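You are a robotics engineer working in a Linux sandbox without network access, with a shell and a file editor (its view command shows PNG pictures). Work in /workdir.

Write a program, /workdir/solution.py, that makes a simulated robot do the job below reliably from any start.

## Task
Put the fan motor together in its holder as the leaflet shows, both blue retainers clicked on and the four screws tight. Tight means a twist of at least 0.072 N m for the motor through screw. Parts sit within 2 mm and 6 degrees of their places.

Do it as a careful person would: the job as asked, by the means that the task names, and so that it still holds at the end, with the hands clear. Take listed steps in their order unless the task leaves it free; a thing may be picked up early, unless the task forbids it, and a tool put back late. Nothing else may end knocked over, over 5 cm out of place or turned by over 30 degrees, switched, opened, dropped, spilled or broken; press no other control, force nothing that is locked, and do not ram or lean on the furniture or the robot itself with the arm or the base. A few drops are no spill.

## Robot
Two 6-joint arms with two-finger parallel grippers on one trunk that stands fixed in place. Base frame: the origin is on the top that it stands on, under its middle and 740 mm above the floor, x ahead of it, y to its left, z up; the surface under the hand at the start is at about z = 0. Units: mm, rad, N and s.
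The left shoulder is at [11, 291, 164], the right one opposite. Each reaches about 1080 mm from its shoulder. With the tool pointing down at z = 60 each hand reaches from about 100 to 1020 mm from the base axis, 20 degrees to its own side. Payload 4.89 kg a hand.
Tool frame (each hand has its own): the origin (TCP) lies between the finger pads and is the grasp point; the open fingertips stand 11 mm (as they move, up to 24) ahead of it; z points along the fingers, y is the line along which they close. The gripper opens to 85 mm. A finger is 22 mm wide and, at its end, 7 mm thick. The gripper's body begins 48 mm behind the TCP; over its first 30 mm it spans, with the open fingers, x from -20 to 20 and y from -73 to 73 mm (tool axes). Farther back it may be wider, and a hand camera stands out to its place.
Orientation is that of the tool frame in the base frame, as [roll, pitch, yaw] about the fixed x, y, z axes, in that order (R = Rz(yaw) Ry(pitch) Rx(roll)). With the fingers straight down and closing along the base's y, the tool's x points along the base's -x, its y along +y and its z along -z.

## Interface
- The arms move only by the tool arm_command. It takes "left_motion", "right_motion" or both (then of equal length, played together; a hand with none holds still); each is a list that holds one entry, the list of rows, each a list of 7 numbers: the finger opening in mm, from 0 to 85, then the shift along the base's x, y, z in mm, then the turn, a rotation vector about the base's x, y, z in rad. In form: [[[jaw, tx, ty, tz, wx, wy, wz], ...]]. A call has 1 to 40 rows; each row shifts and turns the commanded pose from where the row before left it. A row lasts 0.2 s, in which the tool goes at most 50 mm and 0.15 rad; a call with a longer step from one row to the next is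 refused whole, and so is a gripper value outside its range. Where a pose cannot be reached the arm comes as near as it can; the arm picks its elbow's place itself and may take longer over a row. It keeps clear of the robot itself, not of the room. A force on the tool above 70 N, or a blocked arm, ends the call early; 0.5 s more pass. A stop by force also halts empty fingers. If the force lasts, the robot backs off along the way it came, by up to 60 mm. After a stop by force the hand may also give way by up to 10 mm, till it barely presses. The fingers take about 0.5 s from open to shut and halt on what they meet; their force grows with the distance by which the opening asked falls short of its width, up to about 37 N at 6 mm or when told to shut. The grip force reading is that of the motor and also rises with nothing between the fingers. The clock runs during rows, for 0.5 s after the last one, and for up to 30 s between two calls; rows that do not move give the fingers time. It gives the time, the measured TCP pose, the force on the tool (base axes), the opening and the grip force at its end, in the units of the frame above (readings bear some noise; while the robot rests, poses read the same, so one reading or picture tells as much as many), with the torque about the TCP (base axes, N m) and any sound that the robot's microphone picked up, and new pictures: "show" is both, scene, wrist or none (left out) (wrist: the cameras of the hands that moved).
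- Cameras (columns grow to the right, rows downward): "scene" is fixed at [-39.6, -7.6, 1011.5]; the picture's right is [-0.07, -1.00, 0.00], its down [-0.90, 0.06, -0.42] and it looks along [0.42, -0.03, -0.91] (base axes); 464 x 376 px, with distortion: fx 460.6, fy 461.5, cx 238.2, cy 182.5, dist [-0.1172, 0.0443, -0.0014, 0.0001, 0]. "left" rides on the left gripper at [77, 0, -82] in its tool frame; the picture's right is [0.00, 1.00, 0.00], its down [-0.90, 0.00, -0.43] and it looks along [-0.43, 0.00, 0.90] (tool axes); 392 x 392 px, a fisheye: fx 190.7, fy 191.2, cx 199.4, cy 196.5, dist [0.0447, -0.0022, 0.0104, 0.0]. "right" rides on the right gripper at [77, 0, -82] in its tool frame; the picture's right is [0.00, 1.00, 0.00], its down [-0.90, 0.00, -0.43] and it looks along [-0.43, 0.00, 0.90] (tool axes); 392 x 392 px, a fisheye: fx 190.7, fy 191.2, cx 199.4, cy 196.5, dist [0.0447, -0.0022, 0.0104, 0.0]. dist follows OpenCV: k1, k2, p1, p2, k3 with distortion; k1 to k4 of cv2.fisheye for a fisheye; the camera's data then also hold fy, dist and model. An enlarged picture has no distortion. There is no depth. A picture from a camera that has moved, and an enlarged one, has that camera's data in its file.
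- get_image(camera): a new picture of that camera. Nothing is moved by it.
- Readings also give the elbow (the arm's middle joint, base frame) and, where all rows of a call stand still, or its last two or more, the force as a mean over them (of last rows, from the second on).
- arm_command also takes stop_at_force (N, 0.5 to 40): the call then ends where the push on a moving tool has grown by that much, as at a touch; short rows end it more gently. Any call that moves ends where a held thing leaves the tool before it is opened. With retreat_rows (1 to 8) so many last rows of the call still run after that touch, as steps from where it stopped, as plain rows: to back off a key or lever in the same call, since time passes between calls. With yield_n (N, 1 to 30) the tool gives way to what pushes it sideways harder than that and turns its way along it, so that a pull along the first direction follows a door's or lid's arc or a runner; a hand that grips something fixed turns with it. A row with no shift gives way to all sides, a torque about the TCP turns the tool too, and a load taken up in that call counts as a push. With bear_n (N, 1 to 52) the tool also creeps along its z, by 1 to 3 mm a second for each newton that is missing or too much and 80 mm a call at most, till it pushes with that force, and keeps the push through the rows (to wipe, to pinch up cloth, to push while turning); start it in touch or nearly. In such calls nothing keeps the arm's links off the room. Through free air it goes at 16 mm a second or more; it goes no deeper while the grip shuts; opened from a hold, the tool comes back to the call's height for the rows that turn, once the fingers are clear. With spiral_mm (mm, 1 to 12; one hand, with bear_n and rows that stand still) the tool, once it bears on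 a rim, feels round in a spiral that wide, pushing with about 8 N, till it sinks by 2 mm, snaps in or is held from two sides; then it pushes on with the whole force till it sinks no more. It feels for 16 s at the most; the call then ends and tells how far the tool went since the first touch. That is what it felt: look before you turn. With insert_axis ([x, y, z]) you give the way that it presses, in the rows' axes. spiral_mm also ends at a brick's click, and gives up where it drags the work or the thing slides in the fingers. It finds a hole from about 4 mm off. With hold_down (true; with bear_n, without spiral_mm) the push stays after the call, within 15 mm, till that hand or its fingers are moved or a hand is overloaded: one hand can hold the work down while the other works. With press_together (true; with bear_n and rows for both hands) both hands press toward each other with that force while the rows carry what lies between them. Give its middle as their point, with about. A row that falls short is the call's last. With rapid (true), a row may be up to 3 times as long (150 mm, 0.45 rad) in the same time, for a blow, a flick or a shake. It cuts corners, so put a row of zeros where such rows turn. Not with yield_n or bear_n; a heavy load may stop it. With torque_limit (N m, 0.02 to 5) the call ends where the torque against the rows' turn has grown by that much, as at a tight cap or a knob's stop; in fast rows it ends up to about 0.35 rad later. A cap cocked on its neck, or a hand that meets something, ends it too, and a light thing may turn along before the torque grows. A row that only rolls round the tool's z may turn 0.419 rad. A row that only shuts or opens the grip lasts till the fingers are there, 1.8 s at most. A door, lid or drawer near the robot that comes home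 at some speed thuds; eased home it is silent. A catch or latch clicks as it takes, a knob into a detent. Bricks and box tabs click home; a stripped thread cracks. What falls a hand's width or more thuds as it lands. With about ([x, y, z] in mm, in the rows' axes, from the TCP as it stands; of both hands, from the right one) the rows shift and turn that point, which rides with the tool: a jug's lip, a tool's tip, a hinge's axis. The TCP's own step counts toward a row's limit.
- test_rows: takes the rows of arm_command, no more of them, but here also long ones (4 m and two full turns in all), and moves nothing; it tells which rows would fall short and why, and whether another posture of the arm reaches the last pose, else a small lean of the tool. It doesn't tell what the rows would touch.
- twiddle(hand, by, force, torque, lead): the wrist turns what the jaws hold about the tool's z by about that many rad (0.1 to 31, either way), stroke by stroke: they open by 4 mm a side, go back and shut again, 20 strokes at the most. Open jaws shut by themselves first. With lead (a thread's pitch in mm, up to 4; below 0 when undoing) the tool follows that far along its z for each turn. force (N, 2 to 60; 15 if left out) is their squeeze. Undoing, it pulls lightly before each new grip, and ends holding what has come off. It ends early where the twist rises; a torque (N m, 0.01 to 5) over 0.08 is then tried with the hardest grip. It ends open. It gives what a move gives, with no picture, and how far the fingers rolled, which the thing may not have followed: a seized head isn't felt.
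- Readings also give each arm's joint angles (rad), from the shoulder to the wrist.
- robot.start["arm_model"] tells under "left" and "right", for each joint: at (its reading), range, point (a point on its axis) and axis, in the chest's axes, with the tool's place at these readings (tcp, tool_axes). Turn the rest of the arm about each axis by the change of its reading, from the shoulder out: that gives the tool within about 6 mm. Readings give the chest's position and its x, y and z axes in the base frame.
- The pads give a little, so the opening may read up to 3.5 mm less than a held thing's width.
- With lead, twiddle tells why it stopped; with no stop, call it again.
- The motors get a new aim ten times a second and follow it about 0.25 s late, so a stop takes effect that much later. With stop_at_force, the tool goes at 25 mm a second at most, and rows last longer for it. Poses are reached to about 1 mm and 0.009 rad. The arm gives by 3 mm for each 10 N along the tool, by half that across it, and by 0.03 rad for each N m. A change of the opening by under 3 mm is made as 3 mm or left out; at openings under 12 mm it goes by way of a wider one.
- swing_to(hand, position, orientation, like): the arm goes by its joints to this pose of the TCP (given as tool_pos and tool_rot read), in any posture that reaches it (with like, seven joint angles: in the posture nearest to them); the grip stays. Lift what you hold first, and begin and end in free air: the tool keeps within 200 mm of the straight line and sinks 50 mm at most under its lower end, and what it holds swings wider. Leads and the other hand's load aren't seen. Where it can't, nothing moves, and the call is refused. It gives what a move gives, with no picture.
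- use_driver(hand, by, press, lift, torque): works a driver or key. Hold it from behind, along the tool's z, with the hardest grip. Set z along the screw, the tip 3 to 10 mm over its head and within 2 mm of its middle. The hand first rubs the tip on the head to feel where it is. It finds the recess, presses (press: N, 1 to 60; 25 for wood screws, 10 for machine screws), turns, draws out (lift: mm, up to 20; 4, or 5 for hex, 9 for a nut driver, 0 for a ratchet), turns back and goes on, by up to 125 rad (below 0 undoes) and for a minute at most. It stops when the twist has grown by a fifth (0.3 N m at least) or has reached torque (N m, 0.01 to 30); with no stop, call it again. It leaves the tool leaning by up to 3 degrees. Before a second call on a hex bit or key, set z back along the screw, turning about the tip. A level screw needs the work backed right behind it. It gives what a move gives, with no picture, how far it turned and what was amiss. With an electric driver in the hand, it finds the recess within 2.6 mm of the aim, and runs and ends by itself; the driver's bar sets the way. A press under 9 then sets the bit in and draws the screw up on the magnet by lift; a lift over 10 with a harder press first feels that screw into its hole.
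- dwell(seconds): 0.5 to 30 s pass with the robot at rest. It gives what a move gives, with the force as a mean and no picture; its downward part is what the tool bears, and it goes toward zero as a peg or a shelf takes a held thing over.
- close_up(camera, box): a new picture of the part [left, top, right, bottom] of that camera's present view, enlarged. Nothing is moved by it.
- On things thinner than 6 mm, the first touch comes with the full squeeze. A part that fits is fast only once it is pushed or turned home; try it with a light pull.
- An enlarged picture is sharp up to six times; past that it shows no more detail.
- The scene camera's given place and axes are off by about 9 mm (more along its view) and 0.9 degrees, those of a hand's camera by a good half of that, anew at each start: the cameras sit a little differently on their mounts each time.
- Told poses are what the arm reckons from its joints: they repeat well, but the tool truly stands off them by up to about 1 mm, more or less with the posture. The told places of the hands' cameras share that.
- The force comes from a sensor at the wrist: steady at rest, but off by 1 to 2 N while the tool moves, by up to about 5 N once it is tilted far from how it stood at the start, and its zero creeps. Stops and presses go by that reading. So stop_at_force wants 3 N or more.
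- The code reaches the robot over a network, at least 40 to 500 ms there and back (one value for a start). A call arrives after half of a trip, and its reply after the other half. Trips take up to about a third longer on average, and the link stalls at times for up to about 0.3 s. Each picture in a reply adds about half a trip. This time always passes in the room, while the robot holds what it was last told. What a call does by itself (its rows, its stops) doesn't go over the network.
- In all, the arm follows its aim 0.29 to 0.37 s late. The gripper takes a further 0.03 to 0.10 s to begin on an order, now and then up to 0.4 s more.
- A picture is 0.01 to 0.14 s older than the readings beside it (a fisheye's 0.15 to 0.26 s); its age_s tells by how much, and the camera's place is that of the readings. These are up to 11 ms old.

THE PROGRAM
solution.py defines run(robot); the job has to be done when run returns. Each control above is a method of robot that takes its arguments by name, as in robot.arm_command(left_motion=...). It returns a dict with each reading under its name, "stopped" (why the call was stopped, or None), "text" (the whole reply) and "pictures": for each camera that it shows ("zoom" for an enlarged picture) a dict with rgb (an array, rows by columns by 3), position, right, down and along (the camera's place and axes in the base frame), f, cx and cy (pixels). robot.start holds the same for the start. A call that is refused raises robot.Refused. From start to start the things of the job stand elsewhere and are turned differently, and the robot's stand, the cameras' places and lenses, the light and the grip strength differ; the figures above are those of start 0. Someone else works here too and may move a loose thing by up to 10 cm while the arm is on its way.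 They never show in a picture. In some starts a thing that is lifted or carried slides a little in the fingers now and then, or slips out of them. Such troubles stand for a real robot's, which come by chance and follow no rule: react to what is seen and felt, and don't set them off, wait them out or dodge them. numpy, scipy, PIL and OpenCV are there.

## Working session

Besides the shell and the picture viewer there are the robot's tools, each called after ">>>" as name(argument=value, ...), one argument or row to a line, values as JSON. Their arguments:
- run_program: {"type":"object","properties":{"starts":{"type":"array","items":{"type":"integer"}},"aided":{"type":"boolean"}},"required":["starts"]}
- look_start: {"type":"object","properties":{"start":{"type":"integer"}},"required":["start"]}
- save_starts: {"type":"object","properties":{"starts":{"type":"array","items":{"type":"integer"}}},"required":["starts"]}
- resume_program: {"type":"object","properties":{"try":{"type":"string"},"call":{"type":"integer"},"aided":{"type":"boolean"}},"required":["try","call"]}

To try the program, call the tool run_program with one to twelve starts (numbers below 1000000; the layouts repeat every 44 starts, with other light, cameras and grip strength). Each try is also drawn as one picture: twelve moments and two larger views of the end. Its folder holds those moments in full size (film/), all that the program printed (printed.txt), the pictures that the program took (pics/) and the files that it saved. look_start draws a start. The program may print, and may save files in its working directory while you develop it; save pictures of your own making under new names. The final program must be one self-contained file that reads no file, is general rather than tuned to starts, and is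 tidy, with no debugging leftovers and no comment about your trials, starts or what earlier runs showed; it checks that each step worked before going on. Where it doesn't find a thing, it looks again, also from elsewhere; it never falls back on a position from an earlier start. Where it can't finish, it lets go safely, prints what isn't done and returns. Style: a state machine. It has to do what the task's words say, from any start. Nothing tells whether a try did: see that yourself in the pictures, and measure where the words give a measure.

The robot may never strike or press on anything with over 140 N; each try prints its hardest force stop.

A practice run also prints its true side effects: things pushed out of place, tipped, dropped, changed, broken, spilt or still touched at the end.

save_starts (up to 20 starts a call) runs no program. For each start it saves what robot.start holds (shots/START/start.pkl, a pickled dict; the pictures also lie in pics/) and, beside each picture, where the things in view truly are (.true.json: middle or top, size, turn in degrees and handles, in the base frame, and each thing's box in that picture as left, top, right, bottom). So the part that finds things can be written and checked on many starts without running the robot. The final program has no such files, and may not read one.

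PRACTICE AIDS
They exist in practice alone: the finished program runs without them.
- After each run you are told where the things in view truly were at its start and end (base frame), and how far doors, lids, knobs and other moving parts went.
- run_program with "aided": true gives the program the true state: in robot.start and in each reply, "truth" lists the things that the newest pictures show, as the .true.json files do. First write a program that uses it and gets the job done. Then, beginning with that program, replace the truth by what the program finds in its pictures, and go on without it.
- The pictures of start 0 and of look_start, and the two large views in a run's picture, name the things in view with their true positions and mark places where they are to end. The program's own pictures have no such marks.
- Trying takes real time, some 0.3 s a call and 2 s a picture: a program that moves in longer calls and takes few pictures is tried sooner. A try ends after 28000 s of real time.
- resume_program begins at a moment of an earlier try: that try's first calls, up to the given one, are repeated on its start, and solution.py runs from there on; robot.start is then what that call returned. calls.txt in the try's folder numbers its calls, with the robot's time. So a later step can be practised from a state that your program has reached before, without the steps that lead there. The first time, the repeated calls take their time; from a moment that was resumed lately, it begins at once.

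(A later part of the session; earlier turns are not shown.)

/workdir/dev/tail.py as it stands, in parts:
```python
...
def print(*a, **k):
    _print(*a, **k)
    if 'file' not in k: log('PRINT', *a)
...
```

View /tmp/m.png

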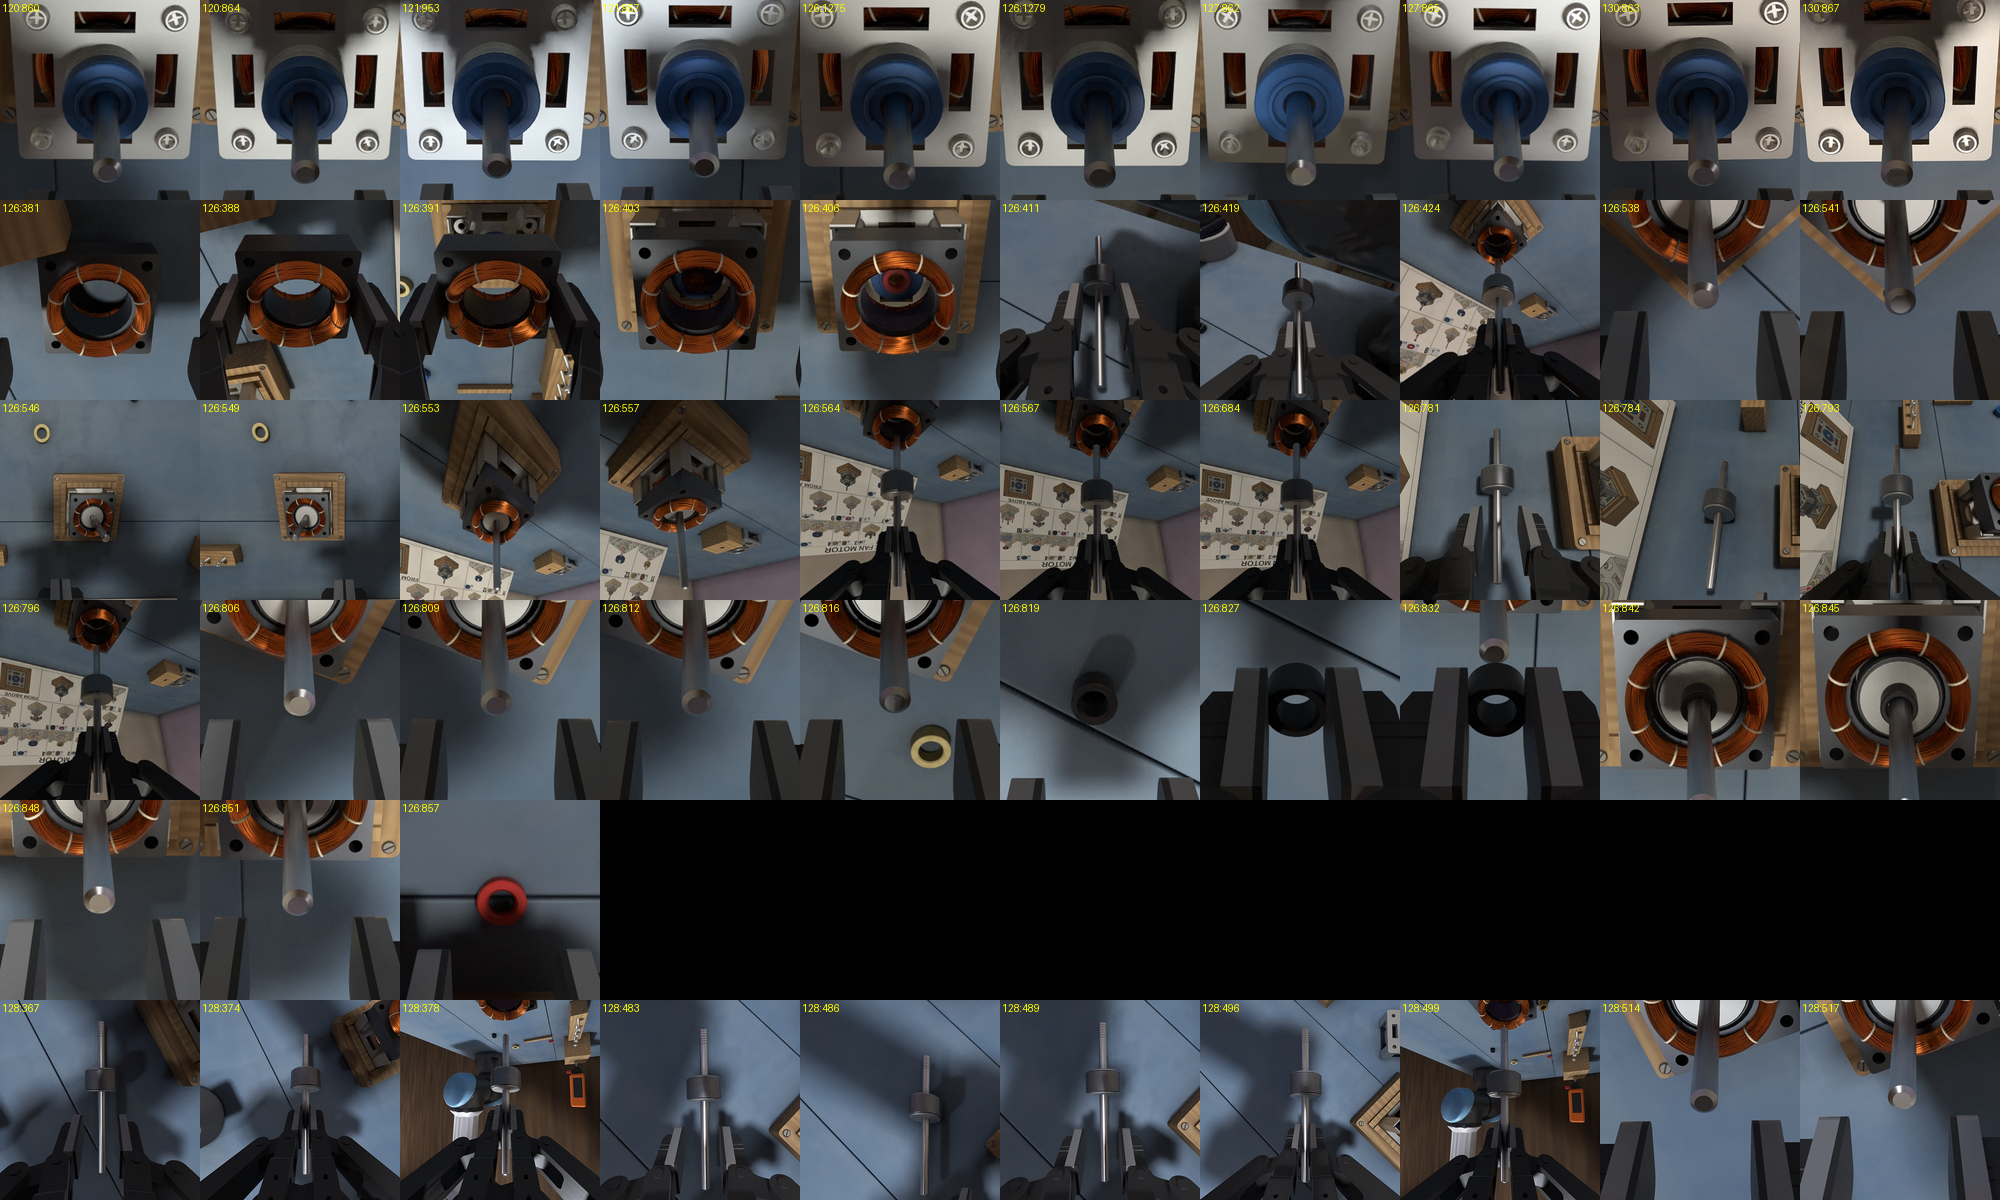

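>>> run_program(
  starts=[132,133,134,135,136,137,138,139,140,141,142,143],
  aided=false,
)

```text
start 132: the program ran to its end; ended at 2081 s after 1039 calls; force stops 0; side effects: none; picture: runs/041_start132/film.png
truly, at the start (base frame, mm): rear end shield middle [160.0, -6.0, 17.0], turned 100.0 degrees; wound stator middle [262.0, 200.0, 21.0], turned 173.0 degrees; front end shield middle [437.0, 93.0, 18.0], turned 31.0 degrees; motor rotor middle [378.0, 213.0, 78.0], turned 143.0 degrees; black spacer sleeve middle [234.0, -220.0, 5.0], turned 45.0 degrees; oil felt ring middle [229.0, -64.0, 5.0], turned -110.0 degrees; bronze bush middle [165.0, -142.0, 6.0], turned -128.0 degrees; red thrust washer middle [183.0, -193.0, 2.0], turned -98.0 degrees; oil felt ring middle [267.0, 92.0, 5.0], turned 158.0 degrees; bronze bush middle [448.0, -21.0, 6.0], turned 33.0 degrees; red thrust washer middle [315.0, -348.0, 2.0], turned -104.0 degrees; blue bearing retainer middle [156.0, -300.0, 5.0], turned 89.0 degrees; blue bearing retainer middle [382.0, -116.0, 5.0], turned -115.0 degrees; motor through screw middle [410.0, -190.0, 30.0], turned -90.0 degrees; motor through screw middle [410.0, -220.0, 30.0], turned -90.0 degrees; motor through screw middle [410.0, -250.0, 30.0], turned -90.0 degrees
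truly, at the end (base frame, mm): rear end shield middle [320.0, -24.0, 47.0], turned 90.0 degrees; wound stator middle [320.0, -25.0, 70.0], turned 180.0 degrees; front end shield middle [320.0, -25.0, 93.0], turned 0.0 degrees; motor rotor middle [320.0, -25.0, 86.0], turned 125.0 degrees; black spacer sleeve middle [320.0, -24.0, 86.0], turned 46.0 degrees; oil felt ring middle [320.0, -25.0, 45.0], turned -111.0 degrees; bronze bush middle [320.0, -24.0, 46.0], turned -130.0 degrees; red thrust washer middle [320.0, -25.0, 56.0], turned -81.0 degrees; oil felt ring middle [320.0, -25.0, 111.0], turned 154.0 degrees; bronze bush middle [320.0, -25.0, 112.0], turned 32.0 degrees; red thrust washer middle [320.0, -24.0, 93.0], turned -104.0 degrees; blue bearing retainer middle [320.0, -25.0, 116.0], turned 149.0 degrees; blue bearing retainer middle [320.0, -24.0, 51.0], turned -86.0 degrees; motor through screw middle [296.0, 0.0, 78.0], turned -9.0 degrees; motor through screw middle [345.0, -49.0, 78.0], turned -167.0 degrees; motor through screw middle [345.0, 0.0, 78.0], turned 24.0 degrees

start 133: the program ran to its end; ended at 1895 s after 899 calls; force stops 0; side effects: none; picture: runs/041_start133/film.png
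truly, at the start (base frame, mm): rear end shield middle [417.0, -106.0, 17.0], turned 4.0 degrees; wound stator middle [197.0, 126.0, 21.0], turned 178.0 degrees; front end shield middle [219.0, 263.0, 18.0], turned 117.0 degrees; motor rotor middle [394.0, 26.0, 17.0], turned -99.0 degrees; black spacer sleeve middle [412.0, -278.0, 5.0], turned 112.0 degrees; oil felt ring middle [282.0, -190.0, 5.0], turned -174.0 degrees; bronze bush middle [259.0, -126.0, 6.0], turned -164.0 degrees; red thrust washer middle [195.0, -319.0, 2.0], turned -106.0 degrees; oil felt ring middle [81.0, -55.0, 5.0], turned -65.0 degrees; blue bearing retainer middle [267.0, 65.0, 5.0], turned 39.0 degrees; blue bearing retainer middle [413.0, -207.0, 5.0], turned 148.0 degrees; motor through screw middle [360.0, -190.0, 30.0], turned -90.0 degrees; motor through screw middle [360.0, -220.0, 30.0], turned -90.0 degrees; motor through screw middle [360.0, -250.0, 30.0], turned -90.0 degrees; motor through screw middle [360.0, -280.0, 30.0], turned -90.0 degrees; leaflet middle [584.0, -25.0, 133.0], turned -90.0 degrees
truly, at the end (base frame, mm): rear end shield middle [270.0, -25.0, 47.0], turned 0.0 degrees; wound stator middle [270.0, -25.0, 70.0], turned 180.0 degrees; front end shield middle [270.0, -24.0, 93.0], turned 90.0 degrees; motor rotor middle [269.0, -24.0, 86.0], turned 57.0 degrees; black spacer sleeve middle [270.0, -24.0, 86.0], turned 86.0 degrees; oil felt ring middle [270.0, -25.0, 45.0], turned 180.0 degrees; bronze bush middle [269.0, -24.0, 112.0], turned -164.0 degrees; red thrust washer middle [269.0, -25.0, 56.0], turned -140.0 degrees; blue bearing retainer middle [270.0, -25.0, 51.0], turned 38.0 degrees; blue bearing retainer middle [270.0, -24.0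, 116.0], turned 148.0 degrees; motor through screw middle [294.0, 0.0, 78.0], turned -125.0 degrees; motor through screw middle [245.0, -49.0, 78.0], turned -117.0 degrees; motor through screw middle [245.0, 0.0, 78.0], turned 0.0 degrees; motor through screw middle [294.0, -49.0, 78.0], turned -165.0 degrees; electric cross screwdriver middle [369.0, -386.0, 159.0], turned -90.0 degrees
truly, parts that move: way bar (green end pushed in: it drives in; red: o slides from -5 (shut) to 5 (open) mm: 5 at the start, 5 to 5 on the way, 5 at the end; electric cross screwdriver shaft turns from 0 (shut) to 360 (open) degrees: -0 at the start, -9355.3 to -0 on the way, -9355.3 at the end
pick: the rotor is not where the fingers took it
place: the rotor is not where the fingers took it
pick: the front end shield is no longer where it was seen

start 134: the program ran to its end; ended at 1934 s after 945 calls; force stops 0; side effects: none; picture: runs/041_start134/film.png
truly, at the start (base frame, mm): rear end shield middle [321.0, 284.0, 17.0], turned 6.0 degrees; wound stator middle [371.0, 106.0, 21.0], turned -25.0 degrees; front end shield middle [168.0, 215.0, 18.0], turned 22.0 degrees; motor rotor middle [164.0, 67.0, 17.0], turned 146.0 degrees; black spacer sleeve middle [430.0, 21.0, 5.0], turned -120.0 degrees; oil felt ring middle [303.0, -439.0, 5.0], turned 153.0 degrees; bronze bush middle [511.0, 42.0, 6.0], turned -6.0 degrees; red thrust washer middle [348.0, -252.0, 2.0], turned -116.0 degrees; oil felt ring middle [485.0, 114.0, 5.0], turned -44.0 degrees; bronze bush middle [421.0, -95.0, 6.0], turned 99.0 degrees; red thrust washer middle [300.0, -245.0, 2.0], turned -79.0 degrees; blue bearing retainer middle [501.0, -142.0, 5.0], turned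 -173.0 degrees; blue bearing retainer middle [182.0, -345.0, 5.0], turned -103.0 degrees; motor through screw middle [410.0, -190.0, 30.0], turned -90.0 degrees; motor through screw middle [410.0, -220.0, 30.0], turned -90.0 degrees; motor through screw middle [410.0, -250.0, 30.0], turned -90.0 degrees
truly, at the end (base frame, mm): rear end shield middle [320.0, -25.0, 47.0], turned -1.0 degrees; wound stator middle [320.0, -25.0, 70.0], turned -1.0 degrees; front end shield middle [320.0, -25.0, 93.0], turned -1.0 degrees; motor rotor middle [320.0, -25.0, 86.0], turned 63.0 degrees; black spacer sleeve middle [320.0, -25.0, 86.0], turned -133.0 degrees; bronze bush middle [320.0, -25.0, 112.0], turned -8.0 degrees; red thrust washer middle [320.0, -25.0, 56.0], turned -117.0 degrees; oil felt ring middle [320.0, -25.0, 45.0], turned -45.0 degrees; bronze bush middle [345.0, -32.0, 40.0], turned 6.0 degrees; red thrust washer middle [320.0, -25.0, 93.0], turned -80.0 degrees; blue bearing retainer middle [320.0, -25.0, 51.0], turned -174.0 degrees; blue bearing retainer middle [320.0, -25.0, 116.0], turned -133.0 degrees; motor through screw middle [345.0, -1.0, 78.0], turned -89.0 degrees; motor through screw middle [295.0, -49.0, 78.0], turned -112.0 degrees; motor through screw middle [296.0, 0.0, 78.0], turned -20.0 degrees; motor through screw middle [344.0, -50.0, 78.0], turned -175.0 degrees
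pick: the fingers did not close on the rotor
pick: the rotor is no longer where it was seen

start 135: the program ran to its end; ended at 1883 s after 933 calls; force stops 0; side effects: none; picture: runs/041_start135/film.png
truly, at the start (base frame, mm): rear end shield middle [122.0, 268.0, 17.0], turned -168.0 degrees; wound stator middle [343.0, 108.0, 21.0], turned 179.0 degrees; front end shield middle [223.0, 311.0, 18.0], turned 90.0 degrees; motor rotor middle [347.0, -60.0, 17.0], turned -27.0 degrees; black spacer sleeve middle [85.0, 93.0, 5.0], turned 12.0 degrees; oil felt ring middle [170.0, -76.0, 5.0], turned 128.0 degrees; bronze bush middle [429.0, -305.0, 6.0], turned -51.0 degrees; red thrust washer middle [153.0, -318.0, 2.0], turned -65.0 degrees; oil felt ring middle [315.0, -171.0, 5.0], turned 147.0 degrees; bronze bush middle [194.0, -437.0, 6.0], turned -106.0 degrees; red thrust washer middle [309.0, -316.0, 2.0], turned -75.0 degrees; blue bearing retainer middle [435.0, -183.0, 5.0], turned -86.0 degrees; blue bearing retainer middle [176.0, -206.0, 5.0], turned 48.0 degrees; motor through screw middle [360.0, -190.0, 30.0], turned -90.0 degrees; motor through screw middle [360.0, -220.0, 30.0], turned -90.0 degrees; motor through screw middle [360.0, -250.0, 30.0], turned -90.0 degrees
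truly, at the end (base frame, mm): rear end shield middle [270.0, -25.0, 47.0], turned -180.0 degrees; wound stator middle [270.0, -25.0, 70.0], turned 180.0 degrees; front end shield middle [270.0, -25.0, 93.0], turned 90.0 degrees; motor rotor middle [270.0, -24.0, 86.0], turned -18.0 degrees; oil felt ring middle [270.0, -25.0, 111.0], turned 106.0 degrees; bronze bush middle [270.0, -24.0, 46.0], turned -65.0 degrees; red thrust washer middle [270.0, -25.0, 93.0], turned -104.0 degrees; oil felt ring middle [270.0, -24.0, 45.0], turned 178.0 degrees; bronze bush middle [270.0, -25.0, 112.0], turned -166.0 degrees; red thrust washer middle [270.0, -24.0, 56.0], turned -52.0 degrees; blue bearing retainer middle [270.0, -25.0, 51.0], turned -90.0 degrees; blue bearing retainer middle [270.0, -25.0, 116.0], turned 78.0 degrees; motor through screw middle [245.0, 0.0, 78.0], turned -5.0 degrees; motor through screw middle [294.0, -49.0, 78.0], turned -175.0 degrees; motor through screw middle [294.0, 0.0, 78.0], turned 21.0 degrees; motor through screw middle [245.0, -49.0, 78.0], turned -150.0 degrees
place: the retainer is not where the fingers took it
place: the retainer is not where the fingers took it

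start 136: the program ran to its end; ended at 1965 s after 986 calls; force stops 0; side effects: none; picture: runs/041_start136/film.png
truly, at the start (base frame, mm): rear end shield middle [305.0, 152.0, 17.0], turned 30.0 degrees; wound stator middle [377.0, 345.0, 21.0], turned 138.0 degrees; front end shield middle [137.0, 250.0, 18.0], turned 16.0 degrees; motor rotor middle [483.0, 46.0, 17.0], turned -149.0 degrees; black spacer sleeve middle [226.0, -135.0, 5.0], turned -81.0 degrees; oil felt ring middle [220.0, -309.0, 5.0], turned 112.0 degrees; bronze bush middle [452.0, -39.0, 6.0], turned -19.0 degrees; red thrust washer middle [276.0, -246.0, 2.0], turned -94.0 degrees; oil felt ring middle [273.0, -143.0, 5.0], turned 54.0 degrees; bronze bush middle [268.0, -312.0, 6.0], turned 38.0 degrees; red thrust washer middle [273.0, -187.0, 2.0], turned -93.0 degrees; blue bearing retainer middle [478.0, -210.0, 5.0], turned -79.0 degrees; blue bearing retainer middle [393.0, -27.0, 5.0], turned 118.0 degrees; motor through screw middle [410.0, -140.0, 30.0], turned -90.0 degrees; motor through screw middle [410.0, -170.0, 30.0], turned -90.0 degrees; motor through screw middle [410.0, -200.0, 30.0], turned -90.0 degrees
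truly, at the end (base frame, mm): rear end shield middle [320.0, 25.0, 47.0], turned 0.0 degrees; wound stator middle [320.0, 25.0, 70.0], turned 180.0 degrees; front end shield middle [320.0, 26.0, 93.0], turned 0.0 degrees; motor rotor middle [320.0, 25.0, 86.0], turned 56.0 degrees; bronze bush middle [320.0, 25.0, 46.0], turned -25.0 degrees; oil felt ring middle [320.0, 25.0, 45.0], turned 57.0 degrees; bronze bush middle [320.0, 25.0, 112.0], turned 38.0 degrees; red thrust washer middle [320.0, 26.0, 56.0], turned -80.0 degrees; blue bearing retainer middle [320.0, 26.0, 116.0], turned -79.0 degrees; blue bearing retainer middle [320.0, 25.0, 51.0], turned 132.0 degrees; motor through screw middle [296.0, 1.0, 78.0], turned -132.0 degrees; motor through screw middle [296.0, 50.0, 78.0], turned -15.0 degrees; motor through screw middle [345.0, 0.0, 78.0], turned -172.0 degrees; motor through screw middle [345.0, 49.0, 78.0], turned 21.0 degrees; electric cross screwdriver middle [421.0, -334.0, 159.0], turned -90.0 degrees
pick: the rotor is no longer where it was seen
pick: the rotor is not where the fingers took it
place: the rotor does not go into its place

start 137: the program ran to its end; ended at 1640 s after 884 calls; force stops 0; side effects: none; picture: runs/041_start137/film.png
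truly, at the start (base frame, mm): rear end shield middle [471.0, 64.0, 17.0], turned -171.0 degrees; wound stator middle [140.0, 76.0, 21.0], turned -131.0 degrees; front end shield middle [240.0, 332.0, 18.0], turned 3.0 degrees; motor rotor middle [456.0, 174.0, 17.0], turned 73.0 degrees; black spacer sleeve middle [431.0, -34.0, 5.0], turned 94.0 degrees; oil felt ring middle [196.0, -33.0, 5.0], turned 10.0 degrees; bronze bush middle [295.0, -59.0, 6.0], turned 2.0 degrees; red thrust washer middle [200.0, -93.0, 2.0], turned -87.0 degrees; oil felt ring middle [311.0, 265.0, 5.0], turned -133.0 degrees; bronze bush middle [247.0, -286.0, 6.0], turned -68.0 degrees; red thrust washer middle [207.0, -154.0, 2.0], turned -65.0 degrees; blue bearing retainer middle [252.0, 200.0, 5.0], turned -96.0 degrees; blue bearing retainer middle [241.0, 32.0, 5.0], turned 52.0 degrees; motor through screw middle [410.0, -90.0, 30.0], turned -90.0 degrees; motor through screw middle [410.0, -120.0, 30.0], turned -90.0 degrees; motor through screw middle [410.0, -150.0, 30.0], turned -90.0 degrees
truly, at the end (base frame, mm): rear end shield middle [320.0, 74.0, 47.0], turned 180.0 degrees; wound stator middle [320.0, 75.0, 70.0], turned -90.0 degrees; front end shield middle [320.0, 75.0, 93.0], turned 0.0 degrees; motor rotor middle [320.0, 74.0, 86.0], turned 146.0 degrees; black spacer sleeve middle [320.0, 74.0, 86.0], turned 149.0 degrees; bronze bush middle [320.0, 74.0, 46.0], turned -8.0 degrees; oil felt ring middle [321.0, 74.0, 45.0], turned -131.0 degrees; bronze bush middle [320.0, 74.0, 112.0], turned -26.0 degrees; blue bearing retainer middle [320.0, 75.0, 116.0], turned -96.0 degrees; blue bearing retainer middle [320.0, 74.0, 51.0], turned 52.0 degrees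; motor through screw middle [296.0, 99.0, 78.0], turned 4.0 degrees; motor through screw middle [345.0, 50.0, 78.0], turned -174.0 degrees; motor through screw middle [345.0, 99.0, 78.0], turned -127.0 degrees; motor through screw middle [296.0, 50.0, 78.0], turned -147.0 degrees; electric cross screwdriver middle [420.0, -286.0, 159.0], turned -90.0 degrees

start 138: the program ran to its end; ended at 1918 s after 814 calls; force stops 0; side effects: none; picture: runs/041_start138/film.png
truly, at the start (base frame, mm): rear end shield middle [148.0, 35.0, 17.0], turned 82.0 degrees; wound stator middle [429.0, 160.0, 21.0], turned 70.0 degrees; front end shield middle [257.0, 142.0, 18.0], turned -163.0 degrees; motor rotor middle [384.0, -10.0, 17.0], turned 52.0 degrees; black spacer sleeve middle [248.0, -320.0, 5.0], turned -163.0 degrees; oil felt ring middle [325.0, -165.0, 5.0], turned -88.0 degrees; bronze bush middle [447.0, -287.0, 6.0], turned 159.0 degrees; red thrust washer middle [259.0, -406.0, 2.0], turned -102.0 degrees; oil felt ring middle [200.0, -233.0, 5.0], turned -12.0 degrees; bronze bush middle [411.0, -289.0, 6.0], turned -78.0 degrees; red thrust washer middle [197.0, -283.0, 2.0], turned -113.0 degrees; blue bearing retainer middle [169.0, -457.0, 5.0], turned 117.0 degrees; blue bearing retainer middle [276.0, -243.0, 5.0], turned -79.0 degrees; electric cross screwdriver middle [369.0, -435.0, 159.0], turned -90.0 degrees; way bar (green end pushed in: it drives in; red: o middle [364.0, -435.0, 108.0], slid to 5.0 (shut -5.0, open 5.0); electric cross screwdriver shaft middle [370.0, -435.0, 55.0], turned to -0.0 degrees (shut 0.0, open 360.0)
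truly, at the end (base frame, mm): rear end shield middle [270.0, -75.0, 47.0], turned 90.0 degrees; wound stator middle [270.0, -74.0, 70.0], turned 90.0 degrees; front end shield middle [270.0, -75.0, 93.0], turned -179.0 degrees; motor rotor middle [270.0, -74.0, 86.0], turned -158.0 degrees; black spacer sleeve middle [270.0, -74.0, 86.0], turned 148.0 degrees; oil felt ring middle [270.0, -74.0, 45.0], turned -45.0 degrees; bronze bush middle [270.0, -74.0, 112.0], turned 160.0 degrees; red thrust washer middle [270.0, -74.0, 56.0], turned -146.0 degrees; oil felt ring middle [270.0, -74.0, 111.0], turned 29.0 degrees; bronze bush middle [270.0, -74.0, 46.0], turned -78.0 degrees; red thrust washer middle [270.0, -74.0, 93.0], turned -142.0 degrees; blue bearing retainer middle [270.0, -75.0, 116.0], turned 147.0 degrees; blue bearing retainer middle [270.0, -75.0, 51.0], turned -49.0 degrees; motor through screw middle [294.0, -50.0, 78.0], turned -93.0 degrees; motor through screw middle [245.0, -99.0, 78.0], turned -118.0 degrees; motor through screw middle [245.0, -50.0, 78.0], turned -10.0 degrees
truly, parts that move: way bar (green end pushed in: it drives in; red: o slides from -5 (shut) to 5 (open) mm: 5 at the start, 5 to 5 on the way, 5 at the end; electric cross screwdriver shaft turns from 0 (shut) to 360 (open) degrees: -0 at the start, -9358.8 to -0 on the way, -9358.8 at the end
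pick: the front end shield slipped out of the right hand

start 139: the program ran to its end; ended at 1828 s after 929 calls; force stops 0; side effects: none; picture: runs/041_start139/film.png
truly, at the start (base frame, mm): rear end shield middle [371.0, 86.0, 17.0], turned 116.0 degrees; wound stator middle [197.0, 51.0, 21.0], turned -159.0 degrees; front end shield middle [196.0, 217.0, 18.0], turned -90.0 degrees; motor rotor middle [489.0, 299.0, 16.0], turned -61.0 degrees; black spacer sleeve middle [180.0, -218.0, 5.0], turned -34.0 degrees; oil felt ring middle [459.0, 102.0, 5.0], turned 149.0 degrees; bronze bush middle [259.0, -264.0, 6.0], turned 9.0 degrees; red thrust washer middle [320.0, -183.0, 2.0], turned -76.0 degrees; oil felt ring middle [236.0, -216.0, 5.0], turned 17.0 degrees; bronze bush middle [171.0, -126.0, 6.0], turned 22.0 degrees; red thrust washer middle [360.0, -325.0, 2.0], turned -99.0 degrees; blue bearing retainer middle [291.0, -123.0, 5.0], turned -73.0 degrees; blue bearing retainer middle [228.0, -112.0, 5.0], turned -158.0 degrees; motor through screw middle [410.0, -190.0, 30.0], turned -90.0 degrees; motor through screw middle [410.0, -220.0, 30.0], turned -90.0 degrees; motor through screw middle [410.0, -250.0, 30.0], turned -90.0 degrees
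truly, at the end (base frame, mm): rear end shield middle [320.0, -25.0, 47.0], turned 90.0 degrees; wound stator middle [320.0, -25.0, 70.0], turned 179.0 degrees; front end shield middle [320.0, -25.0, 93.0], turned -91.0 degrees; motor rotor middle [320.0, -25.0, 86.0], turned -146.0 degrees; black spacer sleeve middle [320.0, -24.0, 86.0], turned 4.0 degrees; oil felt ring middle [320.0, -25.0, 45.0], turned 149.0 degrees; bronze bush middle [320.0, -25.0, 112.0], turned 27.0 degrees; red thrust washer middle [320.0, -25.0, 56.0], turned -47.0 degrees; oil felt ring middle [320.0, -25.0, 111.0], turned 27.0 degrees; bronze bush middle [320.0, -25.0, 46.0], turned 23.0 degrees; red thrust washer middle [320.0, -25.0, 93.0], turned -67.0 degrees; blue bearing retainer middle [320.0, -25.0, 116.0], turned -58.0 degrees; blue bearing retainer middle [320.0, -25.0, 51.0], turned -158.0 degrees; motor through screw middle [344.0, -1.0, 78.0], turned 114.0 degrees; motor through screw middle [295.0, -49.0, 78.0], turned -121.0 degrees; motor through screw middle [295.0, 0.0, 78.0], turned -4.0 degrees
place: the stator is not where the fingers took it
place: the stator is not where the fingers took it
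put_aside: the stator slipped out of the left hand
pick: the front end shield slipped out of the right hand

start 140: the program ran to its end; ended at 1843 s after 931 calls; force stops 0; side effects: none; picture: runs/041_start140/film.png
truly, at the start (base frame, mm): rear end shield middle [376.0, 124.0, 17.0], turned -37.0 degrees; wound stator middle [252.0, -139.0, 21.0], turned -16.0 degrees; front end shield middle [426.0, 306.0, 18.0], turned -120.0 degrees; motor rotor middle [215.0, 215.0, 17.0], turned 66.0 degrees; black spacer sleeve middle [316.0, -198.0, 5.0], turned 95.0 degrees; oil felt ring middle [304.0, -271.0, 5.0], turned 92.0 degrees; bronze bush middle [352.0, -249.0, 6.0], turned -58.0 degrees; red thrust washer middle [224.0, -220.0, 2.0], turned -124.0 degrees; oil felt ring middle [128.0, -137.0, 5.0], turned -81.0 degrees; bronze bush middle [440.0, 38.0, 6.0], turned -107.0 degrees; red thrust washer middle [351.0, -317.0, 7.0], turned -95.0 degrees; blue bearing retainer middle [299.0, -378.0, 5.0], turned -24.0 degrees; blue bearing retainer middle [433.0, -81.0, 5.0], turned 154.0 degrees; motor through screw middle [410.0, -190.0, 30.0], turned -90.0 degrees; motor through screw middle [410.0, -220.0, 30.0], turned -90.0 degrees; motor through screw middle [410.0, -250.0, 30.0], turned -90.0 degrees
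truly, at the end (base frame, mm): rear end shield middle [320.0, -25.0, 47.0], turned 0.0 degrees; wound stator middle [320.0, -25.0, 70.0], turned -1.0 degrees; front end shield middle [319.0, -25.0, 93.0], turned -91.0 degrees; motor rotor middle [320.0, -25.0, 86.0], turned 67.0 degrees; black spacer sleeve middle [320.0, -25.0, 86.0], turned 90.0 degrees; oil felt ring middle [320.0, -25.0, 45.0], turned 89.0 degrees; bronze bush middle [320.0, -25.0, 46.0], turned -59.0 degrees; red thrust washer middle [320.0, -25.0, 56.0], turned -170.0 degrees; oil felt ring middle [319.0, -25.0, 111.0], turned -90.0 degrees; bronze bush middle [320.0, -25.0, 112.0], turned -91.0 degrees; blue bearing retainer middle [319.0, -25.0, 116.0], turned -24.0 degrees; blue bearing retainer middle [320.0, -25.0, 51.0], turned 153.0 degrees; motor through screw middle [295.0, 0.0, 78.0], turned -2.0 degrees; motor through screw middle [344.0, -49.0, 78.0], turned -178.0 degrees; motor through screw middle [344.0, 0.0, 78.0], turned 20.0 degrees; motor through screw middle [295.0, -49.0, 78.0], turned -173.0 degrees
pick: the fingers did not close on the retainer
pick: the retainer is no longer where it was seen

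start 141: the program ran to its end; ended at 1822 s after 872 calls; force stops 0; side effects: none; picture: runs/041_start141/film.png
truly, at the start (base frame, mm): rear end shield middle [469.0, -98.0, 17.0], turned 127.0 degrees; wound stator middle [473.0, 150.0, 21.0], turned -17.0 degrees; front end shield middle [222.0, 137.0, 18.0], turned -74.0 degrees; motor rotor middle [318.0, 284.0, 17.0], turned 98.0 degrees; black spacer sleeve middle [262.0, -142.0, 5.0], turned -64.0 degrees; oil felt ring middle [117.0, -239.0, 5.0], turned -179.0 degrees; bronze bush middle [405.0, 30.0, 6.0], turned -124.0 degrees; red thrust washer middle [236.0, -353.0, 2.0], turned -70.0 degrees; oil felt ring middle [381.0, 100.0, 5.0], turned 69.0 degrees; bronze bush middle [357.0, -225.0, 6.0], turned 92.0 degrees; red thrust washer middle [282.0, -229.0, 2.0], turned -64.0 degrees; blue bearing retainer middle [497.0, -186.0, 5.0], turned -6.0 degrees; blue bearing retainer middle [161.0, -315.0, 5.0], turned -96.0 degrees; motor through screw middle [410.0, -190.0, 30.0], turned -90.0 degrees; motor through screw middle [410.0, -220.0, 30.0], turned -90.0 degrees; motor through screw middle [410.0, -250.0, 30.0], turned -90.0 degrees
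truly, at the end (base frame, mm): rear end shield middle [320.0, -24.0, 47.0], turned 90.0 degrees; wound stator middle [320.0, -25.0, 70.0], turned 0.0 degrees; front end shield middle [320.0, -25.0, 93.0], turned -91.0 degrees; motor rotor middle [320.0, -24.0, 86.0], turned -123.0 degrees; black spacer sleeve middle [321.0, -24.0, 86.0], turned -61.0 degrees; oil felt ring middle [320.0, -24.0, 111.0], turned -179.0 degrees; red thrust washer middle [320.0, -24.0, 93.0], turned -112.0 degrees; oil felt ring middle [321.0, -25.0, 45.0], turned 67.0 degrees; bronze bush middle [320.0, -24.0, 112.0], turned 77.0 degrees; red thrust washer middle [320.0, -24.0, 56.0], turned -60.0 degrees; blue bearing retainer middle [320.0, -24.0, 51.0], turned 24.0 degrees; blue bearing retainer middle [320.0, -25.0, 116.0], turned -142.0 degrees; motor through screw middle [296.0, 0.0, 78.0], turned -6.0 degrees; motor through screw middle [345.0, -49.0, 78.0], turned -169.0 degrees; motor through screw middle [345.0, 0.0, 78.0], turned 15.0 degrees; motor through screw middle [296.0, -49.0, 78.0], turned -165.0 degrees
pick: the rotor is no longer where it was seen

start 142: the program ran to its end; ended at 1613 s after 794 calls; force stops 0; side effects: none; picture: runs/041_start142/film.png
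truly, at the start (base frame, mm): rear end shield middle [130.0, -9.0, 17.0], turned 78.0 degrees; wound stator middle [324.0, 61.0, 21.0], turned 54.0 degrees; front end shield middle [316.0, 186.0, 18.0], turned 15.0 degrees; motor rotor middle [460.0, -81.0, 17.0], turned -142.0 degrees; black spacer sleeve middle [464.0, -207.0, 5.0], turned 72.0 degrees; oil felt ring middle [228.0, -55.0, 5.0], turned -141.0 degrees; bronze bush middle [244.0, 32.0, 6.0], turned -77.0 degrees; red thrust washer middle [288.0, -406.0, 2.0], turned -83.0 degrees; oil felt ring middle [148.0, -100.0, 5.0], turned 17.0 degrees; bronze bush middle [277.0, -272.0, 6.0], turned -124.0 degrees; red thrust washer middle [345.0, -291.0, 2.0], turned -68.0 degrees; blue bearing retainer middle [94.0, -250.0, 5.0], turned -148.0 degrees; blue bearing retainer middle [234.0, -193.0, 5.0], turned -148.0 degrees; motor through screw middle [410.0, -240.0, 30.0], turned -90.0 degrees; motor through screw middle [410.0, -270.0, 30.0], turned -90.0 degrees; motor through screw middle [410.0, -300.0, 30.0], turned -90.0 degrees
truly, at the end (base frame, mm): rear end shield middle [320.0, -75.0, 47.0], turned 89.0 degrees; wound stator middle [320.0, -75.0, 70.0], turned 90.0 degrees; front end shield middle [320.0, -74.0, 93.0], turned 0.0 degrees; motor rotor middle [320.0, -74.0, 86.0], turned -157.0 degrees; black spacer sleeve middle [320.0, -74.0, 86.0], turned 69.0 degrees; oil felt ring middle [320.0, -75.0, 45.0], turned -141.0 degrees; bronze bush middle [320.0, -75.0, 46.0], turned -81.0 degrees; red thrust washer middle [320.0, -74.0, 93.0], turned -86.0 degrees; bronze bush middle [320.0, -75.0, 112.0], turned -124.0 degrees; red thrust washer middle [320.0, -75.0, 56.0], turned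 -66.0 degrees; blue bearing retainer middle [320.0, -74.0, 116.0], turned -163.0 degrees; blue bearing retainer middle [320.0, -75.0, 51.0], turned -134.0 degrees; motor through screw middle [295.0, -99.0, 78.0], turned -163.0 degrees; motor through screw middle [345.0, -51.0, 78.0], turned 11.0 degrees; motor through screw middle [296.0, -50.0, 78.0], turned -6.0 degrees; motor through screw middle [344.0, -100.0, 78.0], turned -178.0 degrees

start 143: the program ran to its end; ended at 2496 s after 1111 calls; force stops 0; side effects: none; picture: runs/041_start143/film.png
truly, at the start (base frame, mm): rear end shield middle [202.0, 201.0, 17.0], turned -137.0 degrees; wound stator middle [447.0, 416.0, 21.0], turned -15.0 degrees; front end shield middle [283.0, 409.0, 18.0], turned 142.0 degrees; motor rotor middle [417.0, 116.0, 17.0], turned 168.0 degrees; black spacer sleeve middle [437.0, 9.0, 5.0], turned 164.0 degrees; oil felt ring middle [372.0, 249.0, 5.0], turned -171.0 degrees; bronze bush middle [170.0, -106.0, 6.0], turned 156.0 degrees; red thrust washer middle [356.0, -127.0, 2.0], turned -123.0 degrees; oil felt ring middle [354.0, -21.0, 5.0], turned -102.0 degrees; bronze bush middle [409.0, 76.0, 6.0], turned 139.0 degrees; red thrust washer middle [457.0, -110.0, 2.0], turned -100.0 degrees; blue bearing retainer middle [200.0, -1.0, 5.0], turned -157.0 degrees; blue bearing retainer middle [242.0, -100.0, 5.0], turned 178.0 degrees; motor through screw middle [410.0, -90.0, 30.0], turned -90.0 degrees; motor through screw middle [410.0, -120.0, 30.0], turned -90.0 degrees; motor through screw middle [410.0, -150.0, 30.0], turned -90.0 degrees
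truly, at the end (base frame, mm): rear end shield middle [320.0, 75.0, 47.0], turned 180.0 degrees; wound stator middle [320.0, 75.0, 70.0], turned -1.0 degrees; front end shield middle [320.0, 76.0, 93.0], turned 179.0 degrees; motor rotor middle [320.0, 76.0, 86.0], turned 114.0 degrees; black spacer sleeve middle [319.0, 76.0, 86.0], turned -142.0 degrees; oil felt ring middle [320.0, 76.0, 45.0], turned -173.0 degrees; bronze bush middle [320.0, 76.0, 46.0], turned 158.0 degrees; red thrust washer middle [320.0, 75.0, 56.0], turned -125.0 degrees; oil felt ring middle [320.0, 76.0, 111.0], turned -90.0 degrees; bronze bush middle [320.0, 76.0, 112.0], turned 121.0 degrees; red thrust washer middle [320.0, 76.0, 93.0], turned -96.0 degrees; blue bearing retainer middle [320.0, 75.0, 51.0], turned -157.0 degrees; blue bearing retainer middle [320.0, 76.0, 116.0], turned 179.0 degrees; motor through screw middle [296.0, 100.0, 78.0], turned -2.0 degrees; motor through screw middle [344.0, 51.0, 78.0], turned -173.0 degrees; motor through screw middle [295.0, 51.0, 78.0], turned -126.0 degrees
```

```bash
cd /workdir && python - <<'EOF'
from PIL import Image, ImageDraw
import glob
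S=280
def pics(n): return sorted(glob.glob(f'runs/041_start{n}/pics/*_zoom.png'), key=lambda f:int(f.split('/')[-1].split('_')[0]))
num=lambda f:int(f.split('/')[-1].split('_')[0])
a=[f for f in pics(134) if 120<num(f)<300]
print([num(f) for f in a])
rows=[a[i:i+7] for i in range(0,len(a),7)]
M=Image.new('RGB',(7*S,len(rows)*S)); D=ImageDraw.Draw(M)
for r,row in enumerate(rows):
    for k,f in enumerate(row):
        M.paste(Image.open(f).convert('RGB').resize((S,S),Image.LANCZOS),(k*S,r*S)); D.text((k*S+2,r*S+2),str(num(f)),fill='yellow')
M.save('/tmp/m.png'); print(M.size)
EOF
python dev/steps_sheet.py 041 "{133:(270,-25),135:(270,-25),136:(320,25),137:(320,75),140:(320,-25),141:(320,-25),142:(320,-75)}" /tmp/steps_041.png; cat dev/lab.py; cat dev/restore.py | head -40
```

```text
[123, 126, 132, 136, 139, 145, 148, 156, 160, 169, 173, 179, 186, 189, 204, 207, 213, 220, 223, 237, 241, 252, 257, 263, 268, 276, 279, 293, 296]
(1960, 1400)
(2100, 1050)
import glob,pickle,sys,time,os,json
for f in sorted(glob.glob('/workdir/src/[a-z]_*.py')):
    exec(compile(open(f).read(),f,'exec'))
np.set_printoptions(precision=2,suppress=True,linewidth=200)
KINDS={k.name:k for k in [HOLDER,LEAFLET,DRIVER,*FIXTURES,*LOOSE]}
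NAME={'rear end shield':REAR_SHIELD,'wound stator':STATOR,'front end shield':FRONT_SHIELD,'motor rotor':ROTOR,'black spacer sleeve':SLEEVE,'oil felt ring':FELT,'bronze bush':BUSH,'red thrust washer':WASHER,'blue bearing retainer':RETAINER,'motor through screw':SCREW}
class FakeHand:
    def __init__(s,**k): s.__dict__.update(k)
_M={}
def meta(d):
    if d not in _M: _M[d]=pickle.load(open(f'/workdir/runs/{d}/meta.pkl','rb'))
    return _M[d]
def pic(d,m,final=True):
    """m: meta entry or call number"""
    M=meta(d)
    if not isinstance(m,dict): m=[q for q in M if q['n']==m][0]
    fs=sorted(glob.glob(f'/workdir/runs/{d}/pics/*_zoom.json'),key=lambda f:int(os.path.basename(f).split('_')[0]))
    b=fs[len(fs)-len(M)+[q['n'] for q in M].index(m['n'])][:-5]
    data=json.load(open(b+'.json'));data['rgb']=cv2.imread(b+'.png')[...,::-1]
    c=[q for q in M if q['side']==m['side']][-1] if final else m
    p=Picture(data,FakeHand(told=m['told'],opening=m['opening'],mount=c['mount'],bias=c['bias'],shift=c['shift']));p.m=m
    return p
def state(d,n):
    fs=sorted((int(f.split('_')[-1][:-4]),f) for f in glob.glob(f'/workdir/runs/{d}/state_*.pkl'))
    s=pickle.load(open([f for k,f in fs if k<=n][-1],'rb'))
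    for k in ('things','stack'): s[k]=[Thing(KINDS[a],b) for a,b in s[k] if a in KINDS]
    return s
def draw(v,shape=None,pose=None,k=2,im=None,col=(0,255,0)):
    if im is None: im=cv2.resize(np.uint8(v.rgb),None,fx=k,fy=k,interpolation=cv2.INTER_CUBIC)
    if shape is not None:
        P=apply(pose,shape.outline(pose,v.eye)[:,:3]);ok=v.shows(P)
        for u,o in zip(v.project(P),ok):
            if abs(u).max()<1e4: cv2.circle(im,(int(round((u[0]+.5)*k-.5)),int(round((u[1]+.5)*k-.5))),1 if k>1 else 0,col if o else (255,0,255),-1)
    return im
def sheet(ims,cols,out='/workdir/t.png'):
    h=max(i.shape[0] for i in ims);w=max(i.shape[1] for i in ims);rows=(len(ims)+cols-1)//cols
    o=np.zeros((h*rows,w*cols,3),np.uint8)
    for k,i in enumerate(ims): o[k//cols*h:k//cols*h+i.shape[0],k%cols*w:k%cols*w+i.shape[1]]=i
    cv2.imwrite(out,o[...,::-1])
def show(t):
    p=t.pose;a=p[:3,2];return '%s foot %s mid %s yaw %.1f tilt %.1f az %.0f sc %.2f'%(t.kind.name,p[:3,3],t.middle,np.degrees(yaw_of(p)),np.degrees(tilt_of(p)),np.degrees(np.arctan2(a[1],a[0])),t.score)
exec(open('/workdir/dev/plan.py').read().split('def trial')[0])
def restore(d,n):
    f=Fake(0);job=Job(f);b=job.bench;s=state(d,n)
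    for t in s['things']:
        if t.kind is HOLDER: b.add(t)
        else: b.things.append(t)
    b.stack=s['stack'];job.done=s['done']
    for h in b.hands.values(): h.play(h.rows([h.park],28))
    return f,job,b
```

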